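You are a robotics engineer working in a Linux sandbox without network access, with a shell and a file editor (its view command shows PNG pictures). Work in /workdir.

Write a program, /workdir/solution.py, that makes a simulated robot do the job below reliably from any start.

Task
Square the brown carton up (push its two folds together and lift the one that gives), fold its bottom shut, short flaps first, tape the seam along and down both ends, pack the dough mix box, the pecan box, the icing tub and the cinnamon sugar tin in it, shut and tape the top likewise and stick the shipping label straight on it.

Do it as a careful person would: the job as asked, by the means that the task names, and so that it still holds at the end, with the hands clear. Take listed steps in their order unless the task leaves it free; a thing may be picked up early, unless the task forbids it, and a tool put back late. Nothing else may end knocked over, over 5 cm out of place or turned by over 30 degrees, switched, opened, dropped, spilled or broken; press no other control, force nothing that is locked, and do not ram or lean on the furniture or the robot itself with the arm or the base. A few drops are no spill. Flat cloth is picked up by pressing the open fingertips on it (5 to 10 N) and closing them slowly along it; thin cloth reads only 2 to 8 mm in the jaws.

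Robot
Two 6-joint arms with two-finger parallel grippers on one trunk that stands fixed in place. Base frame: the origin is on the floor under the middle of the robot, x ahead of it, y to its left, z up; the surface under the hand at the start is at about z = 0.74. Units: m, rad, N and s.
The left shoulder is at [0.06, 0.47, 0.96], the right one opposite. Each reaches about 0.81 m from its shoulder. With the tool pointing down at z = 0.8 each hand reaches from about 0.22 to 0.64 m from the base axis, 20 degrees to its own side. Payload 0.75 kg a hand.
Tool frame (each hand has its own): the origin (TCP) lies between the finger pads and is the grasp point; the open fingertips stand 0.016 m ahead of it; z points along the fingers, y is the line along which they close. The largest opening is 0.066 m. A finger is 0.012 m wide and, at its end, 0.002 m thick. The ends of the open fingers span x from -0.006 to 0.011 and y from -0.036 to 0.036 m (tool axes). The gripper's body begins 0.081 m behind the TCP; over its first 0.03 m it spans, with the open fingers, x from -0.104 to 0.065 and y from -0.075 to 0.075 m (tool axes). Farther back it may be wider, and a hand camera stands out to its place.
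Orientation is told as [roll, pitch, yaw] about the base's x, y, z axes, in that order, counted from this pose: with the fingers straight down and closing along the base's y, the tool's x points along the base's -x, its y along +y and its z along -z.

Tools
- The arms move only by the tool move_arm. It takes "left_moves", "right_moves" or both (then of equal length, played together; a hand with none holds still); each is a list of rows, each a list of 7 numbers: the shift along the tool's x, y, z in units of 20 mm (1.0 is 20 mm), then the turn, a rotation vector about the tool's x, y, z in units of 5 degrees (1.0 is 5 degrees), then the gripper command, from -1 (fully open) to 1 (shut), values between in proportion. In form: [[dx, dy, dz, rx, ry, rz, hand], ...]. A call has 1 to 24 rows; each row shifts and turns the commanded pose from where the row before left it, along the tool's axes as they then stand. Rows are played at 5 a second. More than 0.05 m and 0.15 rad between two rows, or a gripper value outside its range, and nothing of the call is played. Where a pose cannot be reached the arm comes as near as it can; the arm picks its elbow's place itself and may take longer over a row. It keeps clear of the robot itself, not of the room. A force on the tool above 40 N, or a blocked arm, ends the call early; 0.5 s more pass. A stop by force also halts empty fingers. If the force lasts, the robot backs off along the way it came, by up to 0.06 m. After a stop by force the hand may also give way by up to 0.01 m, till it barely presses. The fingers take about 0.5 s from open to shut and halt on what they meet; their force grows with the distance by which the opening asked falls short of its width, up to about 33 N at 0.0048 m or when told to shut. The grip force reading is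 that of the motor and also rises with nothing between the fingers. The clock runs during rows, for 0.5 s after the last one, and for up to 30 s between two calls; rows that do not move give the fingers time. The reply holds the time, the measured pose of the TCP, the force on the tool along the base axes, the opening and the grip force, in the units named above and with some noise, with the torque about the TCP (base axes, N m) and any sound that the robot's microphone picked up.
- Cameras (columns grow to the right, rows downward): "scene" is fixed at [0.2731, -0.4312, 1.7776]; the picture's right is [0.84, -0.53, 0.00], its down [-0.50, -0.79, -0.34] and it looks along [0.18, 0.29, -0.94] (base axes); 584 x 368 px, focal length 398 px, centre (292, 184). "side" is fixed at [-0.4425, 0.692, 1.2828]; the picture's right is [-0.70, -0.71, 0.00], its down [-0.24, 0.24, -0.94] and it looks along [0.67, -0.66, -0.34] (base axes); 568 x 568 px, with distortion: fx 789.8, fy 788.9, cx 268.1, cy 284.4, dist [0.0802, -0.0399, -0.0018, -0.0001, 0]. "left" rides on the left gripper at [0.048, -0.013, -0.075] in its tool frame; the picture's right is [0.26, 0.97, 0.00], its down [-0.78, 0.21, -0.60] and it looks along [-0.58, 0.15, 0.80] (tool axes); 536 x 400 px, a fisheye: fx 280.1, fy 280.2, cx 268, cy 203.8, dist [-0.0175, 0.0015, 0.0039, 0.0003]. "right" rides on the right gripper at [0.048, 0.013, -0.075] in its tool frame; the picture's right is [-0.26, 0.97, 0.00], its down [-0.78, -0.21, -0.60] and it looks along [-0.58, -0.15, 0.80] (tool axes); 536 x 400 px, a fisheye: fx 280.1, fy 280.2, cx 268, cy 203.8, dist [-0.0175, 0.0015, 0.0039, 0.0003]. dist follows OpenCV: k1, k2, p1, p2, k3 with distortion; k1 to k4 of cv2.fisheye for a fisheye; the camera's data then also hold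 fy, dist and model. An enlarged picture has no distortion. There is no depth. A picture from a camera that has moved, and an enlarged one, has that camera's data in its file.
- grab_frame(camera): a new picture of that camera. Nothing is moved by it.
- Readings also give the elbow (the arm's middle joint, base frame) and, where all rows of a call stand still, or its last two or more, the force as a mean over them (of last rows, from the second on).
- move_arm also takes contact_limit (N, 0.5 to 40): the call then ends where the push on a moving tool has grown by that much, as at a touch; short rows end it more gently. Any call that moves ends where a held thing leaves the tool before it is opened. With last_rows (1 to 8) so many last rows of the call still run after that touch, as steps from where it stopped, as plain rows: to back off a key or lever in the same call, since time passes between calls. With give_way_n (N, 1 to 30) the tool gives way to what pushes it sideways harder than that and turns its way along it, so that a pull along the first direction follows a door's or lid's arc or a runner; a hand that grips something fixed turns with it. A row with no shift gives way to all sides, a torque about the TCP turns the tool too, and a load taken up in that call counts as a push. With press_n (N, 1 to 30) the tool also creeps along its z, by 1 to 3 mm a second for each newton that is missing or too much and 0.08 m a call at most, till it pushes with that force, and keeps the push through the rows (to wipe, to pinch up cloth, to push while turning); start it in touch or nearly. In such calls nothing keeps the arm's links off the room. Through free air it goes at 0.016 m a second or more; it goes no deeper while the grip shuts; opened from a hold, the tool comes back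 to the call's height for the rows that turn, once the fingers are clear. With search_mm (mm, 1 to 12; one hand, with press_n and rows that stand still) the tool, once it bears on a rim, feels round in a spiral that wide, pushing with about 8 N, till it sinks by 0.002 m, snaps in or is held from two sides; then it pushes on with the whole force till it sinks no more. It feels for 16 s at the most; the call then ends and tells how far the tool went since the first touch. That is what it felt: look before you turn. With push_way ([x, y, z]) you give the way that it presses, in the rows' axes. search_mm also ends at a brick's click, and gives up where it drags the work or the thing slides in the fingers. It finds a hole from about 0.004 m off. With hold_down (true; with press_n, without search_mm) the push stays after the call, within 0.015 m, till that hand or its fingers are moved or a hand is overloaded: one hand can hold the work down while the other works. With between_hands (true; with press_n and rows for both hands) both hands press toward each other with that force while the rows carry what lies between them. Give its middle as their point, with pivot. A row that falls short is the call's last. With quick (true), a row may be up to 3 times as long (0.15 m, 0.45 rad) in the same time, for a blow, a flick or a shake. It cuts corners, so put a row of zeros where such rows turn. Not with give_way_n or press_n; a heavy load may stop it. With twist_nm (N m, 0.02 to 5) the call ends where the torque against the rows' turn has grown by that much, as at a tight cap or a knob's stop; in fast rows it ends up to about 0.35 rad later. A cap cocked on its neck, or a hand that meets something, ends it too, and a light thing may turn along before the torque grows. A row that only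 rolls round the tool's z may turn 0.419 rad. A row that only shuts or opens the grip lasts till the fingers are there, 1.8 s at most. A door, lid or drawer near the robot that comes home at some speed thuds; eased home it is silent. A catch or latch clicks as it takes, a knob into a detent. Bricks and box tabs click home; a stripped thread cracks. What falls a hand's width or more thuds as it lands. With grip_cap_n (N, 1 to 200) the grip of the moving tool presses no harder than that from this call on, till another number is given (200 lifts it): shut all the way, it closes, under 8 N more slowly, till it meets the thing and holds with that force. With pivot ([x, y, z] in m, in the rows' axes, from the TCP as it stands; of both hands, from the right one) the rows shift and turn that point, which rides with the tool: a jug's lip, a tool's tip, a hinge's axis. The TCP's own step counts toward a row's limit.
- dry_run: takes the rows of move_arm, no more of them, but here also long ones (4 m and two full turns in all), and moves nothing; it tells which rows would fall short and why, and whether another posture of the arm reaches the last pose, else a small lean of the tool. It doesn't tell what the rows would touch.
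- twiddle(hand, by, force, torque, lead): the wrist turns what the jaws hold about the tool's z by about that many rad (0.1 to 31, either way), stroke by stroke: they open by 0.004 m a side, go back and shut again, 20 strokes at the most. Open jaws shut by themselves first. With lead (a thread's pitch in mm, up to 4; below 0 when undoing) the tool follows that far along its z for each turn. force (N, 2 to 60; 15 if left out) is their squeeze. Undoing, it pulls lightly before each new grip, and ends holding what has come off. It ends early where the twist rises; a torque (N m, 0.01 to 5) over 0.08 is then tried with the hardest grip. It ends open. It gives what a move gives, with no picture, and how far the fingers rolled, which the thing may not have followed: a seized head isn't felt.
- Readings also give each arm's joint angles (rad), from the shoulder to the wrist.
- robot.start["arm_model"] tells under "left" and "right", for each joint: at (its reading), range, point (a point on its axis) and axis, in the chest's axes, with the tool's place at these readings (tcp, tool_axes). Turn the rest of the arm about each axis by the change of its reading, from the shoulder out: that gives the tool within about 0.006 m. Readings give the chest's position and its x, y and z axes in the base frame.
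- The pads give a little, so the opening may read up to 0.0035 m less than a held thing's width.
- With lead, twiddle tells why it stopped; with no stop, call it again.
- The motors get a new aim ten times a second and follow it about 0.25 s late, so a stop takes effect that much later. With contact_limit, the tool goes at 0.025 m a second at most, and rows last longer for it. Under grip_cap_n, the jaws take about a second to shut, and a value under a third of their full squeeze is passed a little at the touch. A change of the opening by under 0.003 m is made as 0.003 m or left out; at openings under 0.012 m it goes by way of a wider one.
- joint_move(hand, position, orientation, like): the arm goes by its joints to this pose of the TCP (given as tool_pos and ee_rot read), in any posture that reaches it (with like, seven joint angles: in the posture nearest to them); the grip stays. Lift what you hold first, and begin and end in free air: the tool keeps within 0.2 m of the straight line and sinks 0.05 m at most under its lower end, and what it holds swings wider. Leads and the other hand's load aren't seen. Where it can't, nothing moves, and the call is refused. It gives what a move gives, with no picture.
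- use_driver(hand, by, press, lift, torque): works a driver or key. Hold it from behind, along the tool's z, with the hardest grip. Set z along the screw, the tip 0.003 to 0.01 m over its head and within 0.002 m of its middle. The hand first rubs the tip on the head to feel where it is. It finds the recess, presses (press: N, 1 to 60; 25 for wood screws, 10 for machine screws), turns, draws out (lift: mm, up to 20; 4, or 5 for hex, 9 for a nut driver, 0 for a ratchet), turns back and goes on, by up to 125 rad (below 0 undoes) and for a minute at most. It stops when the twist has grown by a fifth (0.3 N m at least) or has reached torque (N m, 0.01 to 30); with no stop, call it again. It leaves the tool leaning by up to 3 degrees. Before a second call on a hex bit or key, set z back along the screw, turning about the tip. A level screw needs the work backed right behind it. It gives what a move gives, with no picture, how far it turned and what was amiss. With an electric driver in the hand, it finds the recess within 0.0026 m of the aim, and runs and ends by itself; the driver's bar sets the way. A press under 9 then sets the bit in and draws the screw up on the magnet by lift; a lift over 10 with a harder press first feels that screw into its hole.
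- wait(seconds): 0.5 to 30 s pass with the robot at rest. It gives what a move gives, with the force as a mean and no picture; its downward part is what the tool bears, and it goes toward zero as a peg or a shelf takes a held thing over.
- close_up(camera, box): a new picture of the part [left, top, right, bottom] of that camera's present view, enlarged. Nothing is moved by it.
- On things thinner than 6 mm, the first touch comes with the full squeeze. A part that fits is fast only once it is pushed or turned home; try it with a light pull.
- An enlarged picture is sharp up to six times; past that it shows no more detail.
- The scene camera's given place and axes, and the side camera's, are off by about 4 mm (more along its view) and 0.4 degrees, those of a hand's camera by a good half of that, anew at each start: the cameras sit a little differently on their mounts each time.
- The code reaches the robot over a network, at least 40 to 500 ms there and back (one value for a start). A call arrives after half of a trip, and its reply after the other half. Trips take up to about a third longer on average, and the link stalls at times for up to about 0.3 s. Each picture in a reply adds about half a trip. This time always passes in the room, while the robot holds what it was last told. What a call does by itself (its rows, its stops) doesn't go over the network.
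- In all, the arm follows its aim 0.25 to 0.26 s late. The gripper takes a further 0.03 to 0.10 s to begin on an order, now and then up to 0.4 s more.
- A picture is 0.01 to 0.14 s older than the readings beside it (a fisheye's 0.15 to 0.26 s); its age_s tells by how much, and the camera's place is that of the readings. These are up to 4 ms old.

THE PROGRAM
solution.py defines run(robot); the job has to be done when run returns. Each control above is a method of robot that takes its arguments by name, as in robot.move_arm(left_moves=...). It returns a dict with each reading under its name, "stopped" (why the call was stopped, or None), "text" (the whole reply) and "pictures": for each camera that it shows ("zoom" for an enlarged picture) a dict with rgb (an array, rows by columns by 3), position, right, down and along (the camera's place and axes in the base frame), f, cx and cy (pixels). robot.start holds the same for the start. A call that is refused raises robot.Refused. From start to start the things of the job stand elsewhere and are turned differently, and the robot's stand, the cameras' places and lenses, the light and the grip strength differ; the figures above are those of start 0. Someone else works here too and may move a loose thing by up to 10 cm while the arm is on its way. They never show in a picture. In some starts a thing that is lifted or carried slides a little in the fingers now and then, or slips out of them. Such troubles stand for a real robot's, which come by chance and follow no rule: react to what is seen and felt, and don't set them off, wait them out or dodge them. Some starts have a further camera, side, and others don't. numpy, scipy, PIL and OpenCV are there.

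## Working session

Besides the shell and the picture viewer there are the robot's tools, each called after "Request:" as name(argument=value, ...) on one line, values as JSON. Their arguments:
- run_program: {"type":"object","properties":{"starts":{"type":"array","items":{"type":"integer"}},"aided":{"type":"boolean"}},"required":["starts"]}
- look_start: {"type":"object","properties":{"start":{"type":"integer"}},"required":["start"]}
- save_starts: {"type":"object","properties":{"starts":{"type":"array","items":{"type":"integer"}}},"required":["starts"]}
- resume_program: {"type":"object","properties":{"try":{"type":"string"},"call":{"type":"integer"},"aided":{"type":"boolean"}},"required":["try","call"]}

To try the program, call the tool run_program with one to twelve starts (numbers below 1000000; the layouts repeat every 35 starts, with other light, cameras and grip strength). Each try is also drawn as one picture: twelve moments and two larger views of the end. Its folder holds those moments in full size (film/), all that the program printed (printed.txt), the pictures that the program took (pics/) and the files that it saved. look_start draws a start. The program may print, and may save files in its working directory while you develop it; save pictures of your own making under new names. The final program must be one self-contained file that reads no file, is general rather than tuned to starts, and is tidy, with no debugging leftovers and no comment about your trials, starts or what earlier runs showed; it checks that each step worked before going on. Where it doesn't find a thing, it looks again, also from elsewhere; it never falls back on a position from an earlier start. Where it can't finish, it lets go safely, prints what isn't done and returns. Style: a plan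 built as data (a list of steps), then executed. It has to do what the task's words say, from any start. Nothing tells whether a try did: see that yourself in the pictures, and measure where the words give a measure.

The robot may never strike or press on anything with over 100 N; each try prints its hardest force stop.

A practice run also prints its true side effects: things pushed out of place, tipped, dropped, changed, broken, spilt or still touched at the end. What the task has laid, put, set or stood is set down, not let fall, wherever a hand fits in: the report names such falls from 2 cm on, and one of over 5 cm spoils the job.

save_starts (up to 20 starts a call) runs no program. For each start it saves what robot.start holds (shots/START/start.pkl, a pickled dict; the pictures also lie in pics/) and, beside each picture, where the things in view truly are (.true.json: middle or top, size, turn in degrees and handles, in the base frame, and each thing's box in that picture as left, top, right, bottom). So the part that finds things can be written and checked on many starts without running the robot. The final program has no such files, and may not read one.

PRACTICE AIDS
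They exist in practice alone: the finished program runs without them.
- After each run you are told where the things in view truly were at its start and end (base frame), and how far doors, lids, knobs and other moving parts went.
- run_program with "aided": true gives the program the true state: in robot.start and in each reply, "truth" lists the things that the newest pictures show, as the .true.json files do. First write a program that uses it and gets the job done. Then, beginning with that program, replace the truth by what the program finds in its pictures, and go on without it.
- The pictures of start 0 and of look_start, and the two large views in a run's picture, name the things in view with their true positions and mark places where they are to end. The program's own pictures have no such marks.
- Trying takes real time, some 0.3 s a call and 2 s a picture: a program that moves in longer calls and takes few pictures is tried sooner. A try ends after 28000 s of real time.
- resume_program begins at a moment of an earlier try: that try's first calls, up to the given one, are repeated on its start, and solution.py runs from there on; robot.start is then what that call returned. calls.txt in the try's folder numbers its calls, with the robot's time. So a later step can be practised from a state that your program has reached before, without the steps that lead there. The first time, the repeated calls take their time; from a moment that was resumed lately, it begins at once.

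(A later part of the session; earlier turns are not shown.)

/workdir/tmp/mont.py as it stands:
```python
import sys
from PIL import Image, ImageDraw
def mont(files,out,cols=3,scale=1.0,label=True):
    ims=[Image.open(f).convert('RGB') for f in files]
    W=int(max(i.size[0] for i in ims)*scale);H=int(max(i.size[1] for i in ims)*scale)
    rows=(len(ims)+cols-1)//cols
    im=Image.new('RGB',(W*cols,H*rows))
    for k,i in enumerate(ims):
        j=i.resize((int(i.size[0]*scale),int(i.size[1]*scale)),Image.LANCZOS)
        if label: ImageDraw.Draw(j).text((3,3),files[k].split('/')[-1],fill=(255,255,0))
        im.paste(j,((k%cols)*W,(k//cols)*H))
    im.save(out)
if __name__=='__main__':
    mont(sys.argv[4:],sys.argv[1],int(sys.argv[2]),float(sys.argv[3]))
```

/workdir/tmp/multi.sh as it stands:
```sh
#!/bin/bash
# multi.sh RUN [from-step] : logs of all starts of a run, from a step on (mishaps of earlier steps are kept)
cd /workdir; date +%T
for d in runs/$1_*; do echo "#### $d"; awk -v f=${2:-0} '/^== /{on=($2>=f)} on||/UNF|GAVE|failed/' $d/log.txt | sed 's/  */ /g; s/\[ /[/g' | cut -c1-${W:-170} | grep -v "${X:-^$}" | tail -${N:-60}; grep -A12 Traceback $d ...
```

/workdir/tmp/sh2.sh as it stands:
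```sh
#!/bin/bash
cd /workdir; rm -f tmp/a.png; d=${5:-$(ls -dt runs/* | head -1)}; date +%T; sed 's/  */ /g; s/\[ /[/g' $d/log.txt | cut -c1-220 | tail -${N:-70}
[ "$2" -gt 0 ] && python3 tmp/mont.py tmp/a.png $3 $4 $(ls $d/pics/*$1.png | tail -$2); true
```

```bash
cd /workdir; ls src tmp | head -80; wc -l src/*.py | grep -v z_try
```

```text
src:
a_geom.py
b_arms.py
c_room.py
d_carton.py
dev.py
e1_lens.py
e2_fit.py
e3_eyes.py
f_steps.py
g_plan.py
z_try.py

tmp:
a.png
b.sh
ba.py
ba2.py
ba3.py
ba4.py
colors.py
dump.py
e.py
ed.py
fr.py
gunpos.py
inv.pkl
inv.py
k.py
lay.png
lay.py
layouts.pkl
lg.sh
log.txt
m0.png
m1.png
mont.py
multi.sh
off.py
ov.py
pick_survey.py
refit.py
scan.py
sh2.sh
show.sh
src_bak1
sv.py
t1.py
t2.py
t3.py
t4.py
t5.py
t6.py
t7.py
t8.py
t9.py
truecam.py
util.py
vis.py
   180 src/a_geom.py
   186 src/b_arms.py
   176 src/c_room.py
    80 src/d_carton.py
   169 src/dev.py
   121 src/e1_lens.py
   124 src/e2_fit.py
   178 src/e3_eyes.py
   709 src/f_steps.py
    19 src/g_plan.py
  1947 total
```

```bash
cd /workdir; tmp/multi.sh 110 0 | cut -c1-220 | head -80; tmp/sh2.sh zoom 6 3 0.7; cat src/dev.py
```

```text
20:53:37
#### runs/110_start13
20:53:37
label l (0,1) m2.00
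[0.624 0.1223 0.74 ] 0.0
at #1016 |l e[1 -1 0] F[-6 7 6] w29.6 |r e[-1 2 -2] F[-4 -2 2] w65.7 BOX445,-115,797/y-46/t90 FEED625,119/y-87 Fb90 Ft90 Kt90 LAB599,118,815/y-87/t0 cin24,-60,-69/0 dou-52,-43,-70/0 ici-42,57,-75/0 lt90 lw92 pec35,48,-78
 FEED625,119/y-87 LAB599,118,815/y-87/t0
shut #1018 |l e[3 -2 7] F[-11 8 10] w0.1 |r e[-1 2 -2] F[-4 -2 1] w65.7 LAB600,118,821/y-87/t0
 FEED625,119/y-87 LAB600,118,821/y-87/t0
up #1020 |l e[1 1 -1] F[8 -8 -8] w0.0 |r e[-1 2 -2] F[-3 -2 1] w65.7 LAB598,120,822/y-87/t1
 FEED625,119/y-87 LAB598,120,822/y-87/t1
up #1022 |l e[1 2 -4] F[8 -9 -10] w0.0 |r e[-1 2 -2] F[-4 -2 1] w65.7 LAB597,120,828/y-88/t13
 FEED625,119/y-87 LAB597,120,828/y-88/t13
up #1024 |l e[0 1 -4] F[7 -9 -9] w0.0 |r e[0 2 -2] F[-3 -1 1] w65.7 LAB573,120,840/y-88/t29
 FEED625,119/y-87 LAB573,120,840/y-88/t29
up #1026 |l e[0 0 -4] F[8 -10 -7] w0.0 |r e[0 2 -2] F[-1 -1 2] w65.7 LAB550,118,876/y-88/t35
 FEED625,119/y-87 LAB550,118,876/y-88/t35


np.set_printoptions(precision=4, suppress=True, linewidth=200)
LOG=open('log.txt','a'); J=None; CAM='side'
def log(*a): print(*a,file=LOG,flush=True)
def truth(r,name):
    for t in r.get('truth',[]):
        if t['name']==name: return t
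def brief(T):
    o=[]
    for t in T:
        n=t['name']
        if n=='brown carton': o.append('BOX%.0f,%.0f,%.0f/y%.0f/t%s'%(*np.array(t['centre'])*1000,t['yaw'],t['tilt']))
        elif 'now' in t and (abs(t['now'])>2.5 and 'back wall' not in n and 'right wall' not in n): o.append(''.join(w[0] if w!='back' else 'K' for w in n.split()[2:]).replace('f','F',1).replace('bF','b').replace('tF','t').replace('bf','b').replace('tf','t')+'%.0f'%t['now'])
        elif n in [g.name for g in GOODS] and J.box and t['centre'][0]>0.2: o.append('%s%.0f,%.0f,%.0f/%s'%(n[:3],*((np.array(t['centre'])-J.box.c)@J.box.R*1000),t['tilt']))
        elif n=='shipping label' and (J.left.p[2]<0.95 or t['centre'][2]>0.82) and J.box and J.box.c[2]<0.9: o.append('LAB%.0f,%.0f,%.0f/y%.0f/t%s'%(*np.array(t['centre'])*1000,t['yaw'],t['tilt']))
        elif n=='label feeder' and J.box and J.box.c[2]<0.9: o.append('FEED%.0f,%.0f/y%.0f'%(*np.array(t['centre'][:2])*1000,t['yaw']))
        elif "gun" in n and J.box and (t['tilt'] or len(J.right.load)): o.append('GUN%.0f,%.0f,%.0f/t%s'%(*((np.array(t['centre'])-J.box.c)@J.box.R*1000),t['tilt']))
    return ' '.join(sorted(o))
def short(o): return '('+','.join(short(x) if isinstance(x,tuple) else '%g'%round(float(x),3) for x in o)+')'
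def note(tag,*ways):
    log(tag,' | '.join('%s %s m%.2f'%(w.hand.name[0],short(w.option),w.merit) for w in ways))
def see(tag,cam='side',P=None,half=0.24):
    A=J.arms; T=[]
    if cam:
        if cam=='side' and not has_side(): cam='scene'
        V=VIEWS.get(cam) or VIEWS.setdefault(cam,look(cam)); P=vec(0.4,-0.17,0.92) if P is None else P
        h=half*V.f[0]/np.linalg.norm(P-V.p); c=V.project(P); H,W=V.rgb.shape[:2]; h=min(h,H/2-1); c=np.clip(c,h,vec(W,H)-h)
        T=A.robot.close_up(camera=cam,box=[float(x) for x in (*(c-h),*(c+h))]).get('truth',[])
    else: T=A.reply.get('truth',[])
    s=f"{tag} #{CALLS[0]} "
    for h in A.hands:
        t=str(np.round((h.p-h.goal.p)*1000).astype(int))
        if h.side>0 and np.linalg.norm(h.p-PREV[0])<0.001: continue
        if h.side>0: PREV[0]=h.p
        if np.abs(h.q-PARK).max()>0.1: s+=f"|{h.name[0]} e{np.round((h.p-h.goal.p)*1000).astype(int)} F{np.round(h.force).astype(int)} w{h.width*1000:.1f} "
    b=brief(T).split(); new=[x for x in b if x not in LAST]; LAST[:]=b or LAST
    log(s,A.heard.replace('heard: ','*'),' '.join(new)); A.heard=''
FEEL=[]; PREV=[0]; VIEWS={}; CALLS=[0]; LAST=[]
TRUE={}
class Counted:
    def __init__(s,r): s.r=r; s.start=r.start; s.Refused=r.Refused
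    def __getattr__(s,n):
        def f(**k):
            r=getattr(s.r,n)(**k); CALLS[0]+=1
            TRUE.update({t['name']:dict(t,call=CALLS[0]) for t in r.get('truth',[])}); return r
        return f
import pickle,io,zlib,base64,traceback
def freeze(o):
    class P(pickle.Pickler):
        def persistent_id(s,x):
            if isinstance(x,Counted): return 'ROBOT'
            if isinstance(x,type) and globals().get(x.__name__) is x and x is not Rotation: return x.__name__
    f=io.BytesIO(); P(f).dump(o); return zlib.compress(f.getvalue(),3)
def thaw(b,robot=None):
    class U(pickle.Unpickler):
        def persistent_load(s,n): return robot if n=='ROBOT' else globals()[n]
    return U(io.BytesIO(zlib.decompress(b))).load()
def keep(tag,views,x,*rest):
    log('  ',tag,np.round(x,3),np.round(rest,2),'| true',brief([t for t in TRUE.values() if t['call']>CALLS[0]-25]))
    bare=[copy.copy(v) for v in views]
    for v in bare: v.masks=None
    open('view_%04d_%s.pk'%(CALLS[0],tag),'wb').write(freeze(dict(views=bare,x=x,true={n:t for n,t in TRUE.items() if t['call']>CALLS[0]-25},box=J.box,sleeve=J.sleeve)))
def checkpoint(k):
    E=J.eyes; shots=vars(E).pop('shots',None)
    if shots: dump('cal',errors=E.cameras.errors,shots=shots); showcal(E)
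    E.cameras.scene.rgb=E.cameras.scene.rgb*0; r=J.arms.reply; J.arms.reply=None
    open('state_%02d.pk'%k,'wb').write(freeze((CALLS[0],J))); J.arms.reply=r
def begin(robot,state=None):
    global J
    if state: CALLS[0],J=thaw(base64.b64decode(state),Counted(robot)); J.arms.reply=robot.start
    else: J=Job(Counted(robot))
    return J
ATT=[4]
def failed(e):
    tb=traceback.extract_tb(e.__traceback__)[1:]
    log('UNF #%d'%CALLS[0],str(e)[:90],'@',' '.join('%s:%d'%(f.name,f.lineno) for f in tb)); see('failed')
def steps(first,last):
    for k in range(first,min(last+1,len(PLAN))):
        name,*actions=PLAN[k]; log('==',k,name,'#%d'%CALLS[0])
        if J.carry_out(actions): log('GAVE UP',name); return
        checkpoint(k+1)
def resync(robot,calls):
    J.arms.take(robot.start); CALLS[0]=calls
    for h in J.arms.hands: h.halted()
def why(A,hand,make,options,touch=(),ignore=(),width=0.0,gap=0.02):
    out=[]
    for o in options:
        P=make(*o[1:]); w=np.maximum(width,[0.033*(1-p.grip) for p in P])
        for fl in (0,1):
            q,room=hand.chain.inverse(np.array([p.p for p in P]),np.array([p.R for p in P]),fl)
            g=A.gaps(hand,q,w,touch,ignore); j=np.abs(np.diff(q,axis=0)).max(initial=0)
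            names=[n for n in A.room if n not in ignore and A.gaps(hand,q,w,touch,[m for m in A.room if m!=n]).min()<0.003]
            sc=min((room.min()-0.07)/0.2,(np.abs(q[:,4]).min()-0.2)/0.2,g.min()/gap,(1-j)*3)
            out.append((sc,'%s fl%d room %.2f@%d q5 %.0f@%d jump %.2f gap %.0f@%d %s q%s'%(o[1:],fl,room.min(),room.argmin(),np.abs(q[:,4]).min()/DEG,np.abs(q[:,4]).argmin(),j,g.min()*1000,g.argmin(),names,np.round(q[room.argmin()]/DEG).astype(int))))
    for s in sorted(out,reverse=True)[:4]: log('   ',s[1])
_choose=Mover.choose
def choose(A,hand,make,options,**k):
    try: return _choose(A,hand,make,options,**k)
    except Unfinished: why(A,hand,make,options,**k); raise
Mover.choose=choose
def look(c): return View(J.arms.robot.grab_frame(camera=c)['pictures'][c])
def has_side():
    if 'side' not in VIEWS:
        try: VIEWS['side']=look('side')
        except J.arms.robot.Refused: VIEWS['side']=None
    return VIEWS['side'] is not None
def gun_rel(tag):
    h=J.right; see(tag,P=h.p,half=0.2); r=J.arms.robot.grab_frame(camera='right'); g=truth(r,'red tape gun')
    if g: log('   gun',g['yaw'],g['tilt'],'in tool',np.round((np.array(g['centre'])-h.p)@h.R*1000),'slant',round(np.arccos(-h.R[2,2])/DEG),'w',h.width)
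def tell(tag,cam=None,half=0.13):
    A=J.arms; h=J.right; B=J.box; P=h.p+h.R@h.point
    T=A.reply.get('truth',[])
    if cam:
        V=VIEWS.get(cam) or VIEWS.setdefault(cam,look(cam)); c=V.project(P+0.03*UP); k=half*V.f[0]/np.linalg.norm(P-V.p); H,W=V.rgb.shape[:2]; c=np.clip(c,k,vec(W,H)-k)
        T=A.robot.close_up(camera=cam,box=[float(x) for x in (*(c-k),*(c+k))]).get('truth',[])
    b=brief(T).split(); new=[x for x in b if x not in LAST]; LAST[:]=b or LAST
    log('%s #%d vuz%s lag%s w%.1f'%(tag,CALLS[0],np.round((P-B.c)@B.R*1000).astype(int),np.round(h.lag()@B.R*1000).astype(int),h.width*1000),A.heard.replace('heard: ','*'),' '.join(new)); A.heard=''

import pickle
def dump(name,**k):
    def plain(o):
        if isinstance(o,View): return dict(vars(o),VIEW=1)
        if isinstance(o,(list,tuple)): return [plain(x) for x in o]
        if isinstance(o,dict): return {a:plain(b) for a,b in o.items()}
        return o
    pickle.dump(plain(k),open(name+'.pkl','wb'))
def showcal(E):
    log(' cal',*['%s %s'%(n[0],np.round(e[:6]/DEG,1)) for n,e in E.cameras.errors.items() if n!='scene'],'edge %.3f'%E.edge)
def unplain(o):
    if isinstance(o,dict) and 'VIEW' in o: V=View.__new__(View); vars(V).update(o); return V
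    if isinstance(o,list): return [unplain(x) for x in o]
    if isinstance(o,dict): return {a:unplain(b) for a,b in o.items()}
    return o
FINE=[]
_play=Arms.play
def fine_play(A,paths,**o):
    if not any(a<=CALLS[0]<b for a,b,_ in FINE): return _play(A,paths,**o)
    n=FINE[0][2]
    for k in range(0,len(next(iter(paths.values()))),n):
        r=_play(A,{h:P[k:k+n] for h,P in paths.items()},**o); PREV[0]=0; see(' ',None)
        if r: log(r[:90]); return r
Arms.play=fine_play
def walls():
    B=J.box; E=J.eyes; E.park(*J.arms.hands)
    for h in J.arms.hands:
        out=h.side*B.u; P=B.c+out*HALF_LONG-0.03*UP
        def path(side,lean,more):
            R=frame(leaning(heading(side),lean),x=heading(side)); return [holding(P,R,OPEN,offset=LENS+(0.25+more)*GAZE)]
        b=bearing(out)
        try: J.arms.enter(J.arms.choose(h,path,choices((b,b-25,b+25,b-45,b+45),(70,55,40),(0,0.05,-0.05)),gap=0.03)); J.arms.robot.grab_frame(camera=h.name)
        except Unfinished as e: log('no view',h.name)
def lab1(pitch=20,deep=0.014):
    A=J.arms; h=J.left; J.park(J.right)
    def plan(foot,facing):
        def path(skew,side):
            R=frame(leaning(-heading(facing+skew),90-pitch),y=side*UP)
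            p=holding(foot+turn(UP,facing)@vec(-0.083+deep,0,0.075),R,jaw(0.03))
            return [p.but(-0.06*R[:,2]+0.05*UP,grip=OPEN),p.but(-0.03*R[:,2]),p,p.but(0.1*UP)]
        return A.choose(h,path,choices((0,-15,15,-30,30),(1,-1)),touch=(FEEDER.name,),gap=0.01)
    foot,facing=J.eyes.places[FEEDER.name]
    J.eyes.peek(J.right,foot+0.06*UP,0.25,(-100,-120,-80))
    way=J.reach_for(h,FEEDER,plan); note('label',way); foot,facing=J.eyes.places[FEEDER.name]; log(foot,facing); a=heading(facing)
    def s(tag): see(tag,None); r=A.robot.close_up(camera='right',box=box); log('      ',brief([t for t in r['truth'] if 'label' in t['name']]))
    V=J.eyes.cameras.look('right'); c=V.project(foot+0.09*UP-0.06*a); box=[float(x) for x in (c[0]-110,c[1]-82,c[0]+110,c[1]+82)]
    J.go(h,way.poses[1],step=0.01); A.settle(h); J.go(h,way.poses[2],step=0.006); A.settle(h); s('at')
    A.play({h:[h.goal.but(grip=SHUT)]*4}); s('shut')
    for d in (0.01*UP,0.015*UP,0.025*UP-0.02*a,0.04*UP-0.02*a):
        J.go(h,h.goal.but(d),step=0.005); s('up')
```

View /workdir/tmp/a.png

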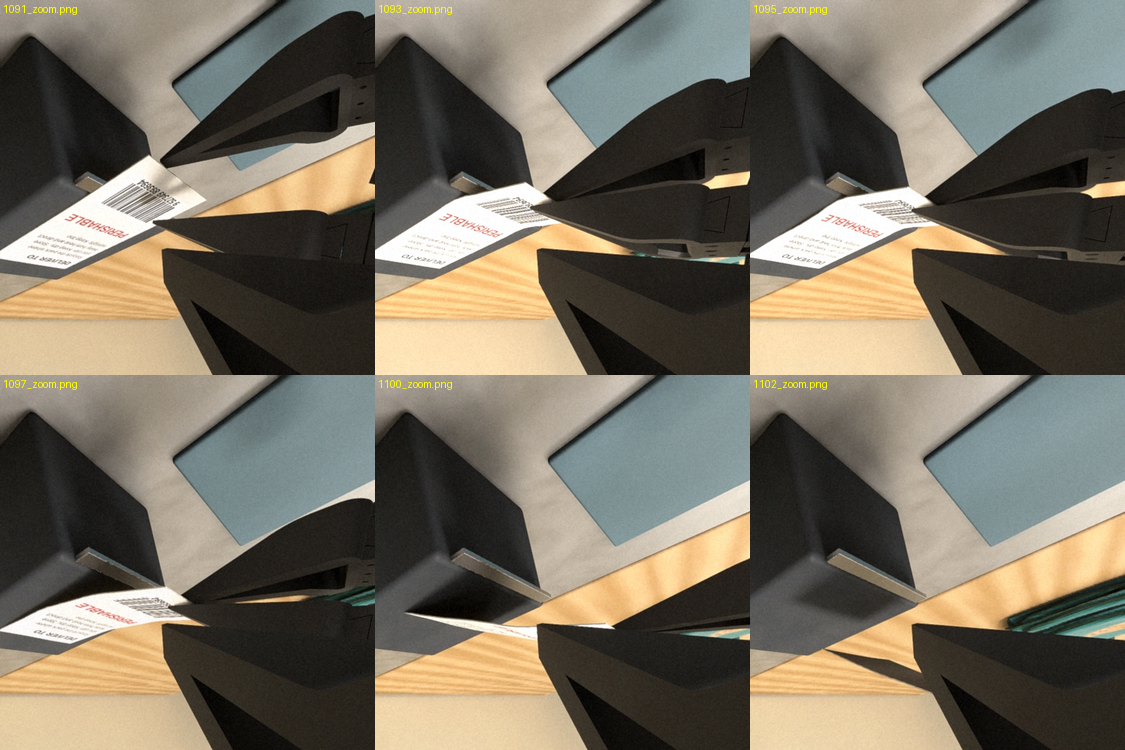

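```bash
cd /workdir; cat src/b_arms.py src/c_room.py src/d_carton.py
```

```text
class Unfinished(Exception):
    """A step could not be completed."""


OPEN, SHUT = -1.0, 1.0
NO_PUSH, NO_LOAD = np.zeros(3), np.zeros((0, 4))
TIP = vec(0.004, 0, 0.016)
STIFFNESS = vec(68, 900, 900, 100, 400, 40)
STICTION = vec(2, 0, 7, 4, 4.5, 2.5) / 1000, vec(0, 27, 0, 0, 0, 0) / 1000
SAG = vec(0, 4, 7, 0, 0, 0) / 1000, vec(0, 30, 0, 0, 0, 0) / 1000


def jaw(width):
    """The gripper command for an opening."""
    return float(np.clip(1 - 2 * width / 0.066, -1, 1))


class Pose:
    """A wanted place and axes of a tool, with its grip (None: as it is) and the force it is to exert."""

    def __init__(self, p, R, grip=None, push=NO_PUSH):
        self.p, self.R, self.grip, self.push = np.array(p, float), np.array(R, float), grip, np.array(push, float)

    def but(self, shift=0.0, **changes):
        return Pose(**{**vars(self), 'p': self.p + shift, **changes})

    def toward(self, other, part):
        return Pose(self.p + (other.p - self.p) * part, self.R @ rotmat(rotvec(self.R.T @ other.R) * part),
                    self.grip if other.grip is None else other.grip, self.push + (other.push - self.push) * part)


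def holding(point, R, grip=None, push=NO_PUSH, offset=TIP):
    """The pose that brings the fingertips, or another point given in the tool's frame, to a point of the room."""
    return Pose(point - R @ offset, R, grip, push)


class Hand:
    """One arm: its readings, the pose it is meant to have, and the command that makes up for its soft joints."""

    def __init__(self, name, start):
        self.name, self.side = name, 1 if name == 'left' else -1
        self.carry()
        self.nominal = self.chain = Chain(start['arm_model'][name], np.array(start['chest position']))
        self.read(start)
        self.goal, self.goal_q = Pose(self.p, self.R, OPEN), self.q
        self.aim_p, self.aim_R = self.p, TOOL_DOWN
        self.way, self.trim = np.zeros(6), np.zeros(6)

    def carry(self, load=NO_LOAD, weight=0, point=(0, 0, 0)):
        """Tell what is held: balls that fill it, its weight and the point that does its work, in the tool's frame."""
        self.load, self.weight, self.point = load, weight, vec(*point)

    def lag(self):
        """How far the working point is behind its wanted place."""
        return self.goal.p - self.p + (self.goal.R - self.R) @ self.point

    def read(self, reply):
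        n = self.name
        R = Rotation.from_euler('xyz', reply[n + '_ee_rot']).as_matrix() @ TOOL_DOWN
        self.q = self.nominal.nearest(reply[n + '_tool_pos'], R, np.array(reply[n + '_joint angles'])[JOINTS])[0]
        self.p, self.R = self.chain.forward(self.q)[:2]
        self.force = np.array(reply[n + '_ft_force'])
        self.width = reply[n + '_gripper_width']

    def halted(self):
        self.aim_p, self.aim_R = self.nominal.forward(self.q)[:2]
        self.goal, self.goal_q = Pose(self.p, self.R, self.goal.grip), self.q

    def command(self, pose, q):
        """The joint angles to ask for, so that the arm comes to rest in a pose."""
        change = q - self.goal_q
        self.way = np.clip(self.way + change / 0.002, -1, 1)
        self.trim = self.trim * np.exp(-np.abs(change).max() / 0.5)
        self.goal, self.goal_q = pose, q
        strain = self.chain.torques(q, pose.push, self.point)
        if self.weight:
            strain += self.chain.torques(q, self.weight * UP, self.load[:, :3].mean(0))
        strain /= STIFFNESS
        out = np.linalg.norm((pose.p - 0.15 * pose.R[:, 2] - self.chain.shoulder)[:2])
        return q + (STICTION[0] + STICTION[1] * out) * self.way - SAG[0] - SAG[1] * out + self.trim + strain

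    def row(self, pose):
        """The row of move_arm that leads on to a pose."""
        p, R, _, _ = self.nominal.forward(self.command(pose, self.chain.nearest(pose.p, pose.R, self.goal_q)[0]))
        shift, twist = self.aim_R.T @ (p - self.aim_p), rotvec(self.aim_R.T @ R)
        part = 1 / max(1, np.linalg.norm(shift) / 0.049, np.linalg.norm(twist) / 0.148)
        self.aim_p, self.aim_R = self.aim_p + self.aim_R @ shift * part, self.aim_R @ rotmat(twist * part)
        return [float(v) for v in (*shift * part / 0.02, *twist * part / (5 * DEG), pose.grip)]

    def correct(self):
        """Take the present lag of the joints into the next commands."""
        lag = self.goal_q - self.q
        self.way = np.where(np.abs(lag) > 0.002, np.sign(lag), self.way)
        self.trim = np.clip(self.trim + lag, -0.06, 0.06)


class Arms:
    """Moves the hands through poses given in the base frame."""

    def __init__(self, robot):
        self.robot = robot
        self.left, self.right = self.hands = Hand('left', robot.start), Hand('right', robot.start)
        self.reply, self.heard = robot.start, ''

    def take(self, reply):
        self.reply = reply
        self.heard += ' '.join(line for line in reply['text'].split('\n') if line.startswith('heard'))
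        for hand in self.hands:
            hand.read(reply)
        return reply['stopped'] or ('out of reach' if 'out of reach' in reply['text'] else None)

    def play(self, paths, **options):
        """Play equally long lists of poses, one pose a row. Returns why it was stopped, if it was."""
        for first in range(0, len(next(iter(paths.values()))), 24):
            rows = {hand.name + '_moves': [hand.row(pose) for pose in path[first:first + 24]]
                    for hand, path in paths.items()}
            stopped = self.take(self.robot.move_arm(**rows, **options))
            if stopped:
                for hand in self.hands:
                    hand.halted()
                return stopped
        return None

    def jump(self, hand, q):
        """Go to a posture by the joints. Tells whether the robot found a way."""
        before = copy.copy(hand)
        q = hand.command(Pose(*hand.chain.forward(q)[:2], hand.goal.grip), q)
        hand.aim_p, hand.aim_R, _, _ = hand.nominal.forward(q)
        angles = Rotation.from_matrix(hand.aim_R @ TOOL_DOWN.T).as_euler('xyz')
        try:
            stopped = self.take(self.robot.joint_move(hand=hand.name, position=hand.aim_p.tolist(),
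                                                      orientation=angles.tolist(), like=np.insert(q, 2, 0).tolist()))
        except self.robot.Refused:
            vars(hand).update(vars(before))
            return False
        if stopped:
            for each in self.hands:
                each.halted()
            raise Unfinished('the %s arm was stopped on its way: %s' % (hand.name, stopped))
        return True

    def move(self, left=None, right=None, step=0.03, spin=6.0, **options):
        """Go through waypoints on straight lines; both hands pass theirs together."""
        ways = {h: (w if isinstance(w, list) else [w]) for h, w in zip(self.hands, (left, right)) if w is not None}
        paths = {h: [h.goal] for h in ways}
        for k in range(max(len(w) for w in ways.values())):
            legs = {h: (paths[h][-1], w[min(k, len(w) - 1)]) for h, w in ways.items()}
            n = int(np.ceil(max(max(1, np.linalg.norm(b.p - a.p) / step, np.linalg.norm(b.push - a.push) / 4,
                                    np.linalg.norm(rotvec(a.R.T @ b.R)) / (spin * DEG)) for a, b in legs.values())))
            for h, (a, b) in legs.items():
                paths[h] += [a.toward(b, i / n) for i in range(1, n + 1)]
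        return self.play({h: path[1:] for h, path in paths.items()}, **options)

    def go(self, hand, way, **options):
        return self.move(**{hand.name: way}, **options)

    def settle(self, *hands, within=0.002):
        """Bring hands that are in free air onto their poses."""
        for _ in range(3):
            off = [h for h in hands if np.linalg.norm(h.lag()) > within]
            if not off:
                return
            for hand in off:
                hand.correct()
            self.play({h: [h.goal] for h in off})

    def feel(self, hand, way, most):
        """Creep along a direction till the hand comes no farther. Returns how far it got, or None."""
        give = (hand.chain.torques(hand.q, way, hand.point) ** 2 / STIFFNESS).sum()
        stride, margin = np.clip(8 * give, 0.0015, 0.004), np.clip(6 * give, 0.001, 0.0028)
        first, lag = hand.goal, []
        for gone in np.arange(stride, most + stride, stride):
            if self.go(hand, first.but(way * gone)):
                return (hand.p - first.p) @ way
            lag.append(hand.lag() @ way)
            if lag[-1] - min(lag) > margin:
                gone -= lag[-1] - min(lag)
                self.go(hand, first.but(way * gone))
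                return gone
        return None

    def grip(self, hand, value, **options):
        return self.play({hand: [hand.goal.but(grip=value)] * 2}, **options)

    def wait(self, seconds):
        self.take(self.robot.wait(seconds=seconds))


TABLE = 0.74
FINGER_BALLS = np.array([(0, 1, 15, 1), (9, 1, 15, 1), (-1, 4, 2, 4), (9, 4, 2, 4), (-4, 7, -12, 7), (9, 7, -12, 7),
                         (-8, 10, -28, 10), (10, 10, -28, 10), (-11, 13, -45, 13), (11, 13, -45, 13),
                         (-11, 13, -66, 13), (11, 13, -66, 13)]) / 1000
BODY_BALLS = np.array([(x, y, -90, 14) for x in (-17, 17) for y in (-62, -37, -12, 12, 37, 62)]
                      + [(52, 17, -82, 17), (-90, 0, -118, 28), (-55, 0, -120, 22)]
                      + [(0, 0, z, 38) for z in (-130, -165, -200)]) / 1000
CUBE = np.array(list(itertools.product((-1, 1), repeat=3)))
DRUM = np.array([heading(angle) + end * UP for angle in range(0, 360, 20) for end in (-1, 1)])
BRACKET, BODY = 6 + 13, 6 + len(BODY_BALLS)


class Block:
    """A piece of the room: a box, or a drum that stands in that box."""

    def __init__(self, centre, size, R=np.eye(3), drum=False):
        self.centre, self.half, self.R, self.drum = np.array(centre, float), np.array(size, float) / 2, R, drum

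    def moved(self, foot, facing):
        return Block(foot + turn(UP, facing) @ self.centre, 2 * self.half, turn(UP, facing) @ self.R, self.drum)

    def corners(self):
        return self.centre + ((DRUM if self.drum else CUBE) * self.half) @ self.R.T

    def distance(self, points):
        d = (points - self.centre) @ self.R
        if self.drum:
            d[..., 0], d[..., 1] = np.hypot(d[..., 0], d[..., 1]), 0
        d = np.abs(d) - self.half
        return np.linalg.norm(np.maximum(d, 0), axis=-1) + np.minimum(d.max(-1), 0)


def balls(hand, q, width):
    """Centres and radii of balls that fill the forearm, the hand's body, the fingers and the load, in this order."""
    p, R, wrist, elbow = hand.chain.forward(q)
    own = np.vstack([BODY_BALLS * vec(1, -hand.side, 1, 1), FINGER_BALLS, FINGER_BALLS * vec(1, -1, 1, 1), hand.load])
    spread = np.repeat((0, 0.5, -0.5, 0), (len(BODY_BALLS), len(FINGER_BALLS), len(FINGER_BALLS), len(hand.load)))
    places = own[:, :3] + np.multiply.outer(np.multiply.outer(width, spread), (0, 1, 0))
    along = np.linspace(0.15, 1, 6)[:, None]
    centres = np.concatenate([wrist[..., None, :] + along * (elbow - wrist)[..., None, :],
                              p[..., None, :] + places @ np.swapaxes(R, -1, -2)], -2)
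    return centres, np.concatenate([np.full(6, 0.04), own[:, 3]])


def route(free, start, goal, low, high, detour):
    """Postures that lead from start to goal by free straight legs, found by growing two trees."""
    chance = np.random.default_rng(detour)
    trees = [[start]], [[goal]]
    found = [start, goal] if not detour and free(start, goal) else None
    for k in range(1500):
        if found:
            break
        mine, others = trees[k % 2], trees[1 - k % 2]
        aim = np.clip(start + (goal - start) * chance.random() + chance.normal(0, 0.25 + k / 600, 6), low, high)
        base = min(mine, key=lambda way: np.abs(way[-1] - aim).sum())
        aim = base[-1] + (aim - base[-1]) * chance.uniform(0.3, 1)
        if abs(aim[4]) > 0.15 and free(base[-1], aim):
            mine.append(base + [aim])
            meet = min(others, key=lambda way: np.abs(way[-1] - aim).sum())
            if free(aim, meet[-1]):
                found = (mine[-1] + meet[::-1])[::1 - 2 * (k % 2)]
    if not found:
        return None
    way, k = [], 0
    while k < len(found) - 1:
        k = next(j for j in range(len(found) - 1, k, -1) if j == k + 1 or not detour and free(found[k], found[j]))
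        way.append(found[k])
    return way


class Way:
    """Poses of one hand that it can go through, with the choice that gave them, their joint angles and openings."""

    def __init__(self, hand, option, poses, q, widths, merit):
        self.hand, self.option, self.poses, self.q, self.widths, self.merit = hand, option, poses, q, widths, merit


class Mover(Arms):
    """Arms that know the room: they pick ways that they can follow, and travel around things."""

    def __init__(self, robot):
        super().__init__(robot)
        self.room = {'table': [Block((0.7, 0, TABLE - 0.1), (1.1, 3, 0.2))],
                     'stand': [Block((-0.13, 0, 0.73), (0.6, 1.5, 0.2))]}

    def other(self, hand):
        return self.left if hand is self.right else self.right

    def gaps(self, hand, q, width, touch=(), ignore=()):
        """The least gap to the room; the fingers and the load may meet what is to be touched."""
        centres, radii = balls(hand, q, width)
        base = Block(hand.chain.shoulder - 0.05 * UP, (0.16, 0.16, 0.24))
        bracket = np.linalg.norm(centres[..., :6, :] - centres[..., BRACKET:BRACKET + 1, :], axis=-1).min(-1)
        gaps = [(base.distance(centres[..., 6:, :]) - radii[6:]).min(-1), 2 * (bracket - 0.066)]
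        for name, blocks in self.room.items():
            n = BODY if name in touch else None
            gaps += [(b.distance(centres[..., :n, :]) - radii[:n]).min(-1) for b in blocks if name not in ignore]
        return np.min(gaps, axis=0)

    def ways(self, hand, make, options, touch=(), ignore=(), width=0.0, gap=0.02):
        """The ways that the hand can follow, best first. Each option is a cost followed by arguments for make."""
        paths = [make(*option[1:]) for option in options]
        p, R = (np.array([[getattr(pose, k) for pose in path] for path in paths]) for k in 'pR')
        widths = np.maximum(width, 0.033 * (1 - np.array([[pose.grip for pose in path] for path in paths])))
        found = []
        for flipped in (False, True):
            q, room = hand.chain.inverse(p.reshape(-1, 3), R.reshape(-1, 3, 3), flipped)
            q, room = q.reshape(len(paths), -1, 6), room.reshape(len(paths), -1)
            ease = np.minimum(room - 0.07, np.abs(q[..., 4]) - 0.2).min(1) / 0.2
            smooth = np.abs(np.diff(q, axis=1)).max((1, 2), initial=0) < 1.0
            for k in np.flatnonzero((ease > 0) & smooth):
                clear = self.gaps(hand, q[k], widths[k], touch, ignore).min() / gap
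                cost = options[k][0] + 0.02 * np.abs(q[k, 0] - hand.q).max() + 0.3 * flipped
                if clear > 0:
                    merit = min(ease[k], 1) + min(clear, 1) - cost
                    found.append(Way(hand, options[k][1:], paths[k], q[k], widths[k], merit))
        return sorted(found, key=lambda way: -way.merit)

    def choose(self, hand, make, options, **rules):
        found = self.ways(hand, make, options, **rules)
        if not found:
            raise Unfinished('the %s hand has no free way within its reach' % hand.name)
        return found[0]

    def pair(self, lefts, rights):
        """The best two ways that the hands can go side by side."""
        def merit(ways):
            (a, ra), (b, rb) = (balls(way.hand, way.q, way.widths) for way in ways)
            apart = (np.linalg.norm(a[:, :, None] - b[:, None], axis=-1) - ra[:, None] - rb).min()
            return ways[0].merit + ways[1].merit + min(apart / 0.015, 2) if apart > 0 else -np.inf

        best = max(itertools.product(lefts[:8], rights[:8]), key=merit, default=None)
        if best is None or merit(best) == -np.inf:
            raise Unfinished('the hands have no free way side by side')
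        return best

    def legs(self, hand, goal, ignore, detour):
        """Postures that lead to a goal, clear of the room and of the other arm."""
        other = self.other(hand)
        there, sizes = balls(other, other.q, other.width)

        def gaps(q):
            centres, radii = balls(hand, q, hand.width)
            apart = np.linalg.norm(centres[..., None, :] - there, axis=-1) - radii[:, None] - sizes
            return np.minimum(self.gaps(hand, q, hand.width, ignore=ignore), apart.min((-1, -2)) - 0.01)

        ends = np.array([hand.q, goal])
        at_ends = gaps(ends) - 0.004

        def free(a, b):
            q = np.linspace(a, b, 3 + int(np.abs(b - a) @ vec(20, 20, 15, 8, 8, 6)))
            needed = (at_ends + 0.04 * np.abs(q[:, None] - ends)[..., :3].max(-1)).min(-1)
            return np.all(gaps(q) > np.minimum(needed, 0.035))

        way = route(free, hand.q, goal, hand.chain.low + 0.1, hand.chain.high - 0.1, detour)
        if way is None:
            raise Unfinished('the %s arm finds no free route' % hand.name)
        strides = (1 + detour) * vec(0.6, 0.6, 0.6, 0.3, 0.3, 0.2)
        stops = [q for a, b in zip([hand.q] + way, way) for q in np.linspace(a, b, 2 + int(np.abs(b - a) @ strides))[1:]]
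        return [q for q in stops[:-1] if abs(q[4]) > 0.12] + stops[-1:]

    def travel(self, hand, goal, ignore=()):
        """Go to a posture by the joints; where the robot refuses a leg, take another route."""
        for detour in range(5):
            if all(self.jump(hand, q) for q in self.legs(hand, goal, ignore, detour)):
                return
        raise Unfinished('the %s arm refuses every route' % hand.name)

    def enter(self, *ways):
        """Take up the first pose of each way."""
        for way in ways:
            if way.poses[0].grip != way.hand.goal.grip:
                self.grip(way.hand, way.poses[0].grip)
            self.travel(way.hand, way.q[0])


HALF_LONG, HALF_WIDE, WALL, FLAP = 0.122, 0.087, 0.111, 0.085
LEFT, RIGHT, FAR, NEAR = SIDES = (1, 0), (-1, 0), (0, 1), (0, -1)


def folds(angle):
    """The four folds of the carton's cross-section, from the middle of a long wall: along this wall, and away from it."""
    rise = 0.17 * vec(-np.cos(angle * DEG), np.sin(angle * DEG))
    return np.array([(0.12, 0), (-0.12, 0), rise - (0.12, 0), rise + (0.12, 0)])


class Sleeve:
    """The lying carton: the middle of its lower wall, its heading, the angle it is opened to, and its far flaps' length."""

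    def __init__(self, centre, facing, angle, beyond=FLAP):
        self.c, self.facing, self.angle, self.beyond = vec(*centre[:2], TABLE), facing, angle, beyond
        self.v, self.u = heading(facing), heading(facing + 90)

    def at(self, along, up=0.0, across=0.0):
        return self.c + along * self.u + up * UP + across * self.v

    def near(self, other):
        return abs(self.facing - other.facing) < 4 and np.all(np.abs((self.c - other.c) @ np.array([self.u, self.v]).T) < (0.007, 0.012))

    def walls(self):
        corners = [self.at(along, up + 0.004, (self.beyond - FLAP) / 2) for along, up in folds(self.angle)]
        blocks = []
        for a, b in zip(corners, corners[1:] + corners[:1]):
            along = unit(b - a)
            normal = np.cross(self.v, along)
            blocks.append(Block((a + b) / 2 + 0.002 * normal, (WALL + FLAP + self.beyond, np.linalg.norm(b - a), 0.004),
                                np.column_stack([self.v, along, normal])))
        return blocks


class Carton:
    """The standing carton: the middle of its upper rim, its heading and the angles of its upper flaps (90 is shut)."""

    def __init__(self, centre, facing, angles=(0, 0, 0, 0)):
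        self.c, self.facing, self.angles = np.array(centre, float), facing, dict(zip(SIDES, angles))
        self.v, self.u = heading(facing), heading(facing + 90)
        self.R = np.column_stack([self.v, self.u, UP])

    def at(self, along, across=0.0, up=0.0):
        return self.c + along * self.u + across * self.v + up * UP

    def near(self, other):
        return abs(self.facing - other.facing) < 5 and np.linalg.norm(self.c - other.c) < 0.012

    def tipped(self):
        """The shut carton, once it is laid on its far wall."""
        return Sleeve(self.at(0, 0.053), self.facing, 90, 0)

    def out(self, side):
        return side[0] * self.u + side[1] * self.v

    def flap(self, side, angle):
        """The middle of a flap's hinge, the direction from there to its edge, and its outer normal."""
        out, cos, sin = self.out(side), np.cos(angle * DEG), np.sin(angle * DEG)
        hinge = self.at(side[0] * HALF_LONG, side[1] * HALF_WIDE, -0.004 * abs(side[0]))
        return hinge, UP * cos - out * sin, out * cos + UP * sin

    def on(self, side, angle, radius, off=0.002):
        hinge, along, normal = self.flap(side, angle)
        return hinge + radius * along + off * normal

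    def walls(self):
        height = self.c[2] - TABLE
        floor = [Block(self.at(0, 0, 0.002 - height), (0.17, 0.24, 0.004), self.R)] * int(height < WALL + FLAP / 2)
        return floor + [Block(self.at(a * HALF_LONG, b * HALF_WIDE, -height / 2),
                              (0.178 if a else 0.004, 0.248 if b else 0.004, height), self.R) for a, b in SIDES]

    def flaps(self):
        blocks = []
        for side, angle in self.angles.items():
            hinge, along, normal = self.flap(side, angle)
            blocks.append(Block(hinge + FLAP / 2 * along, (FLAP, 0.162 if side[0] else 0.24, 0.004),
                                np.column_stack([along, np.cross(normal, along), normal])))
        return blocks
```

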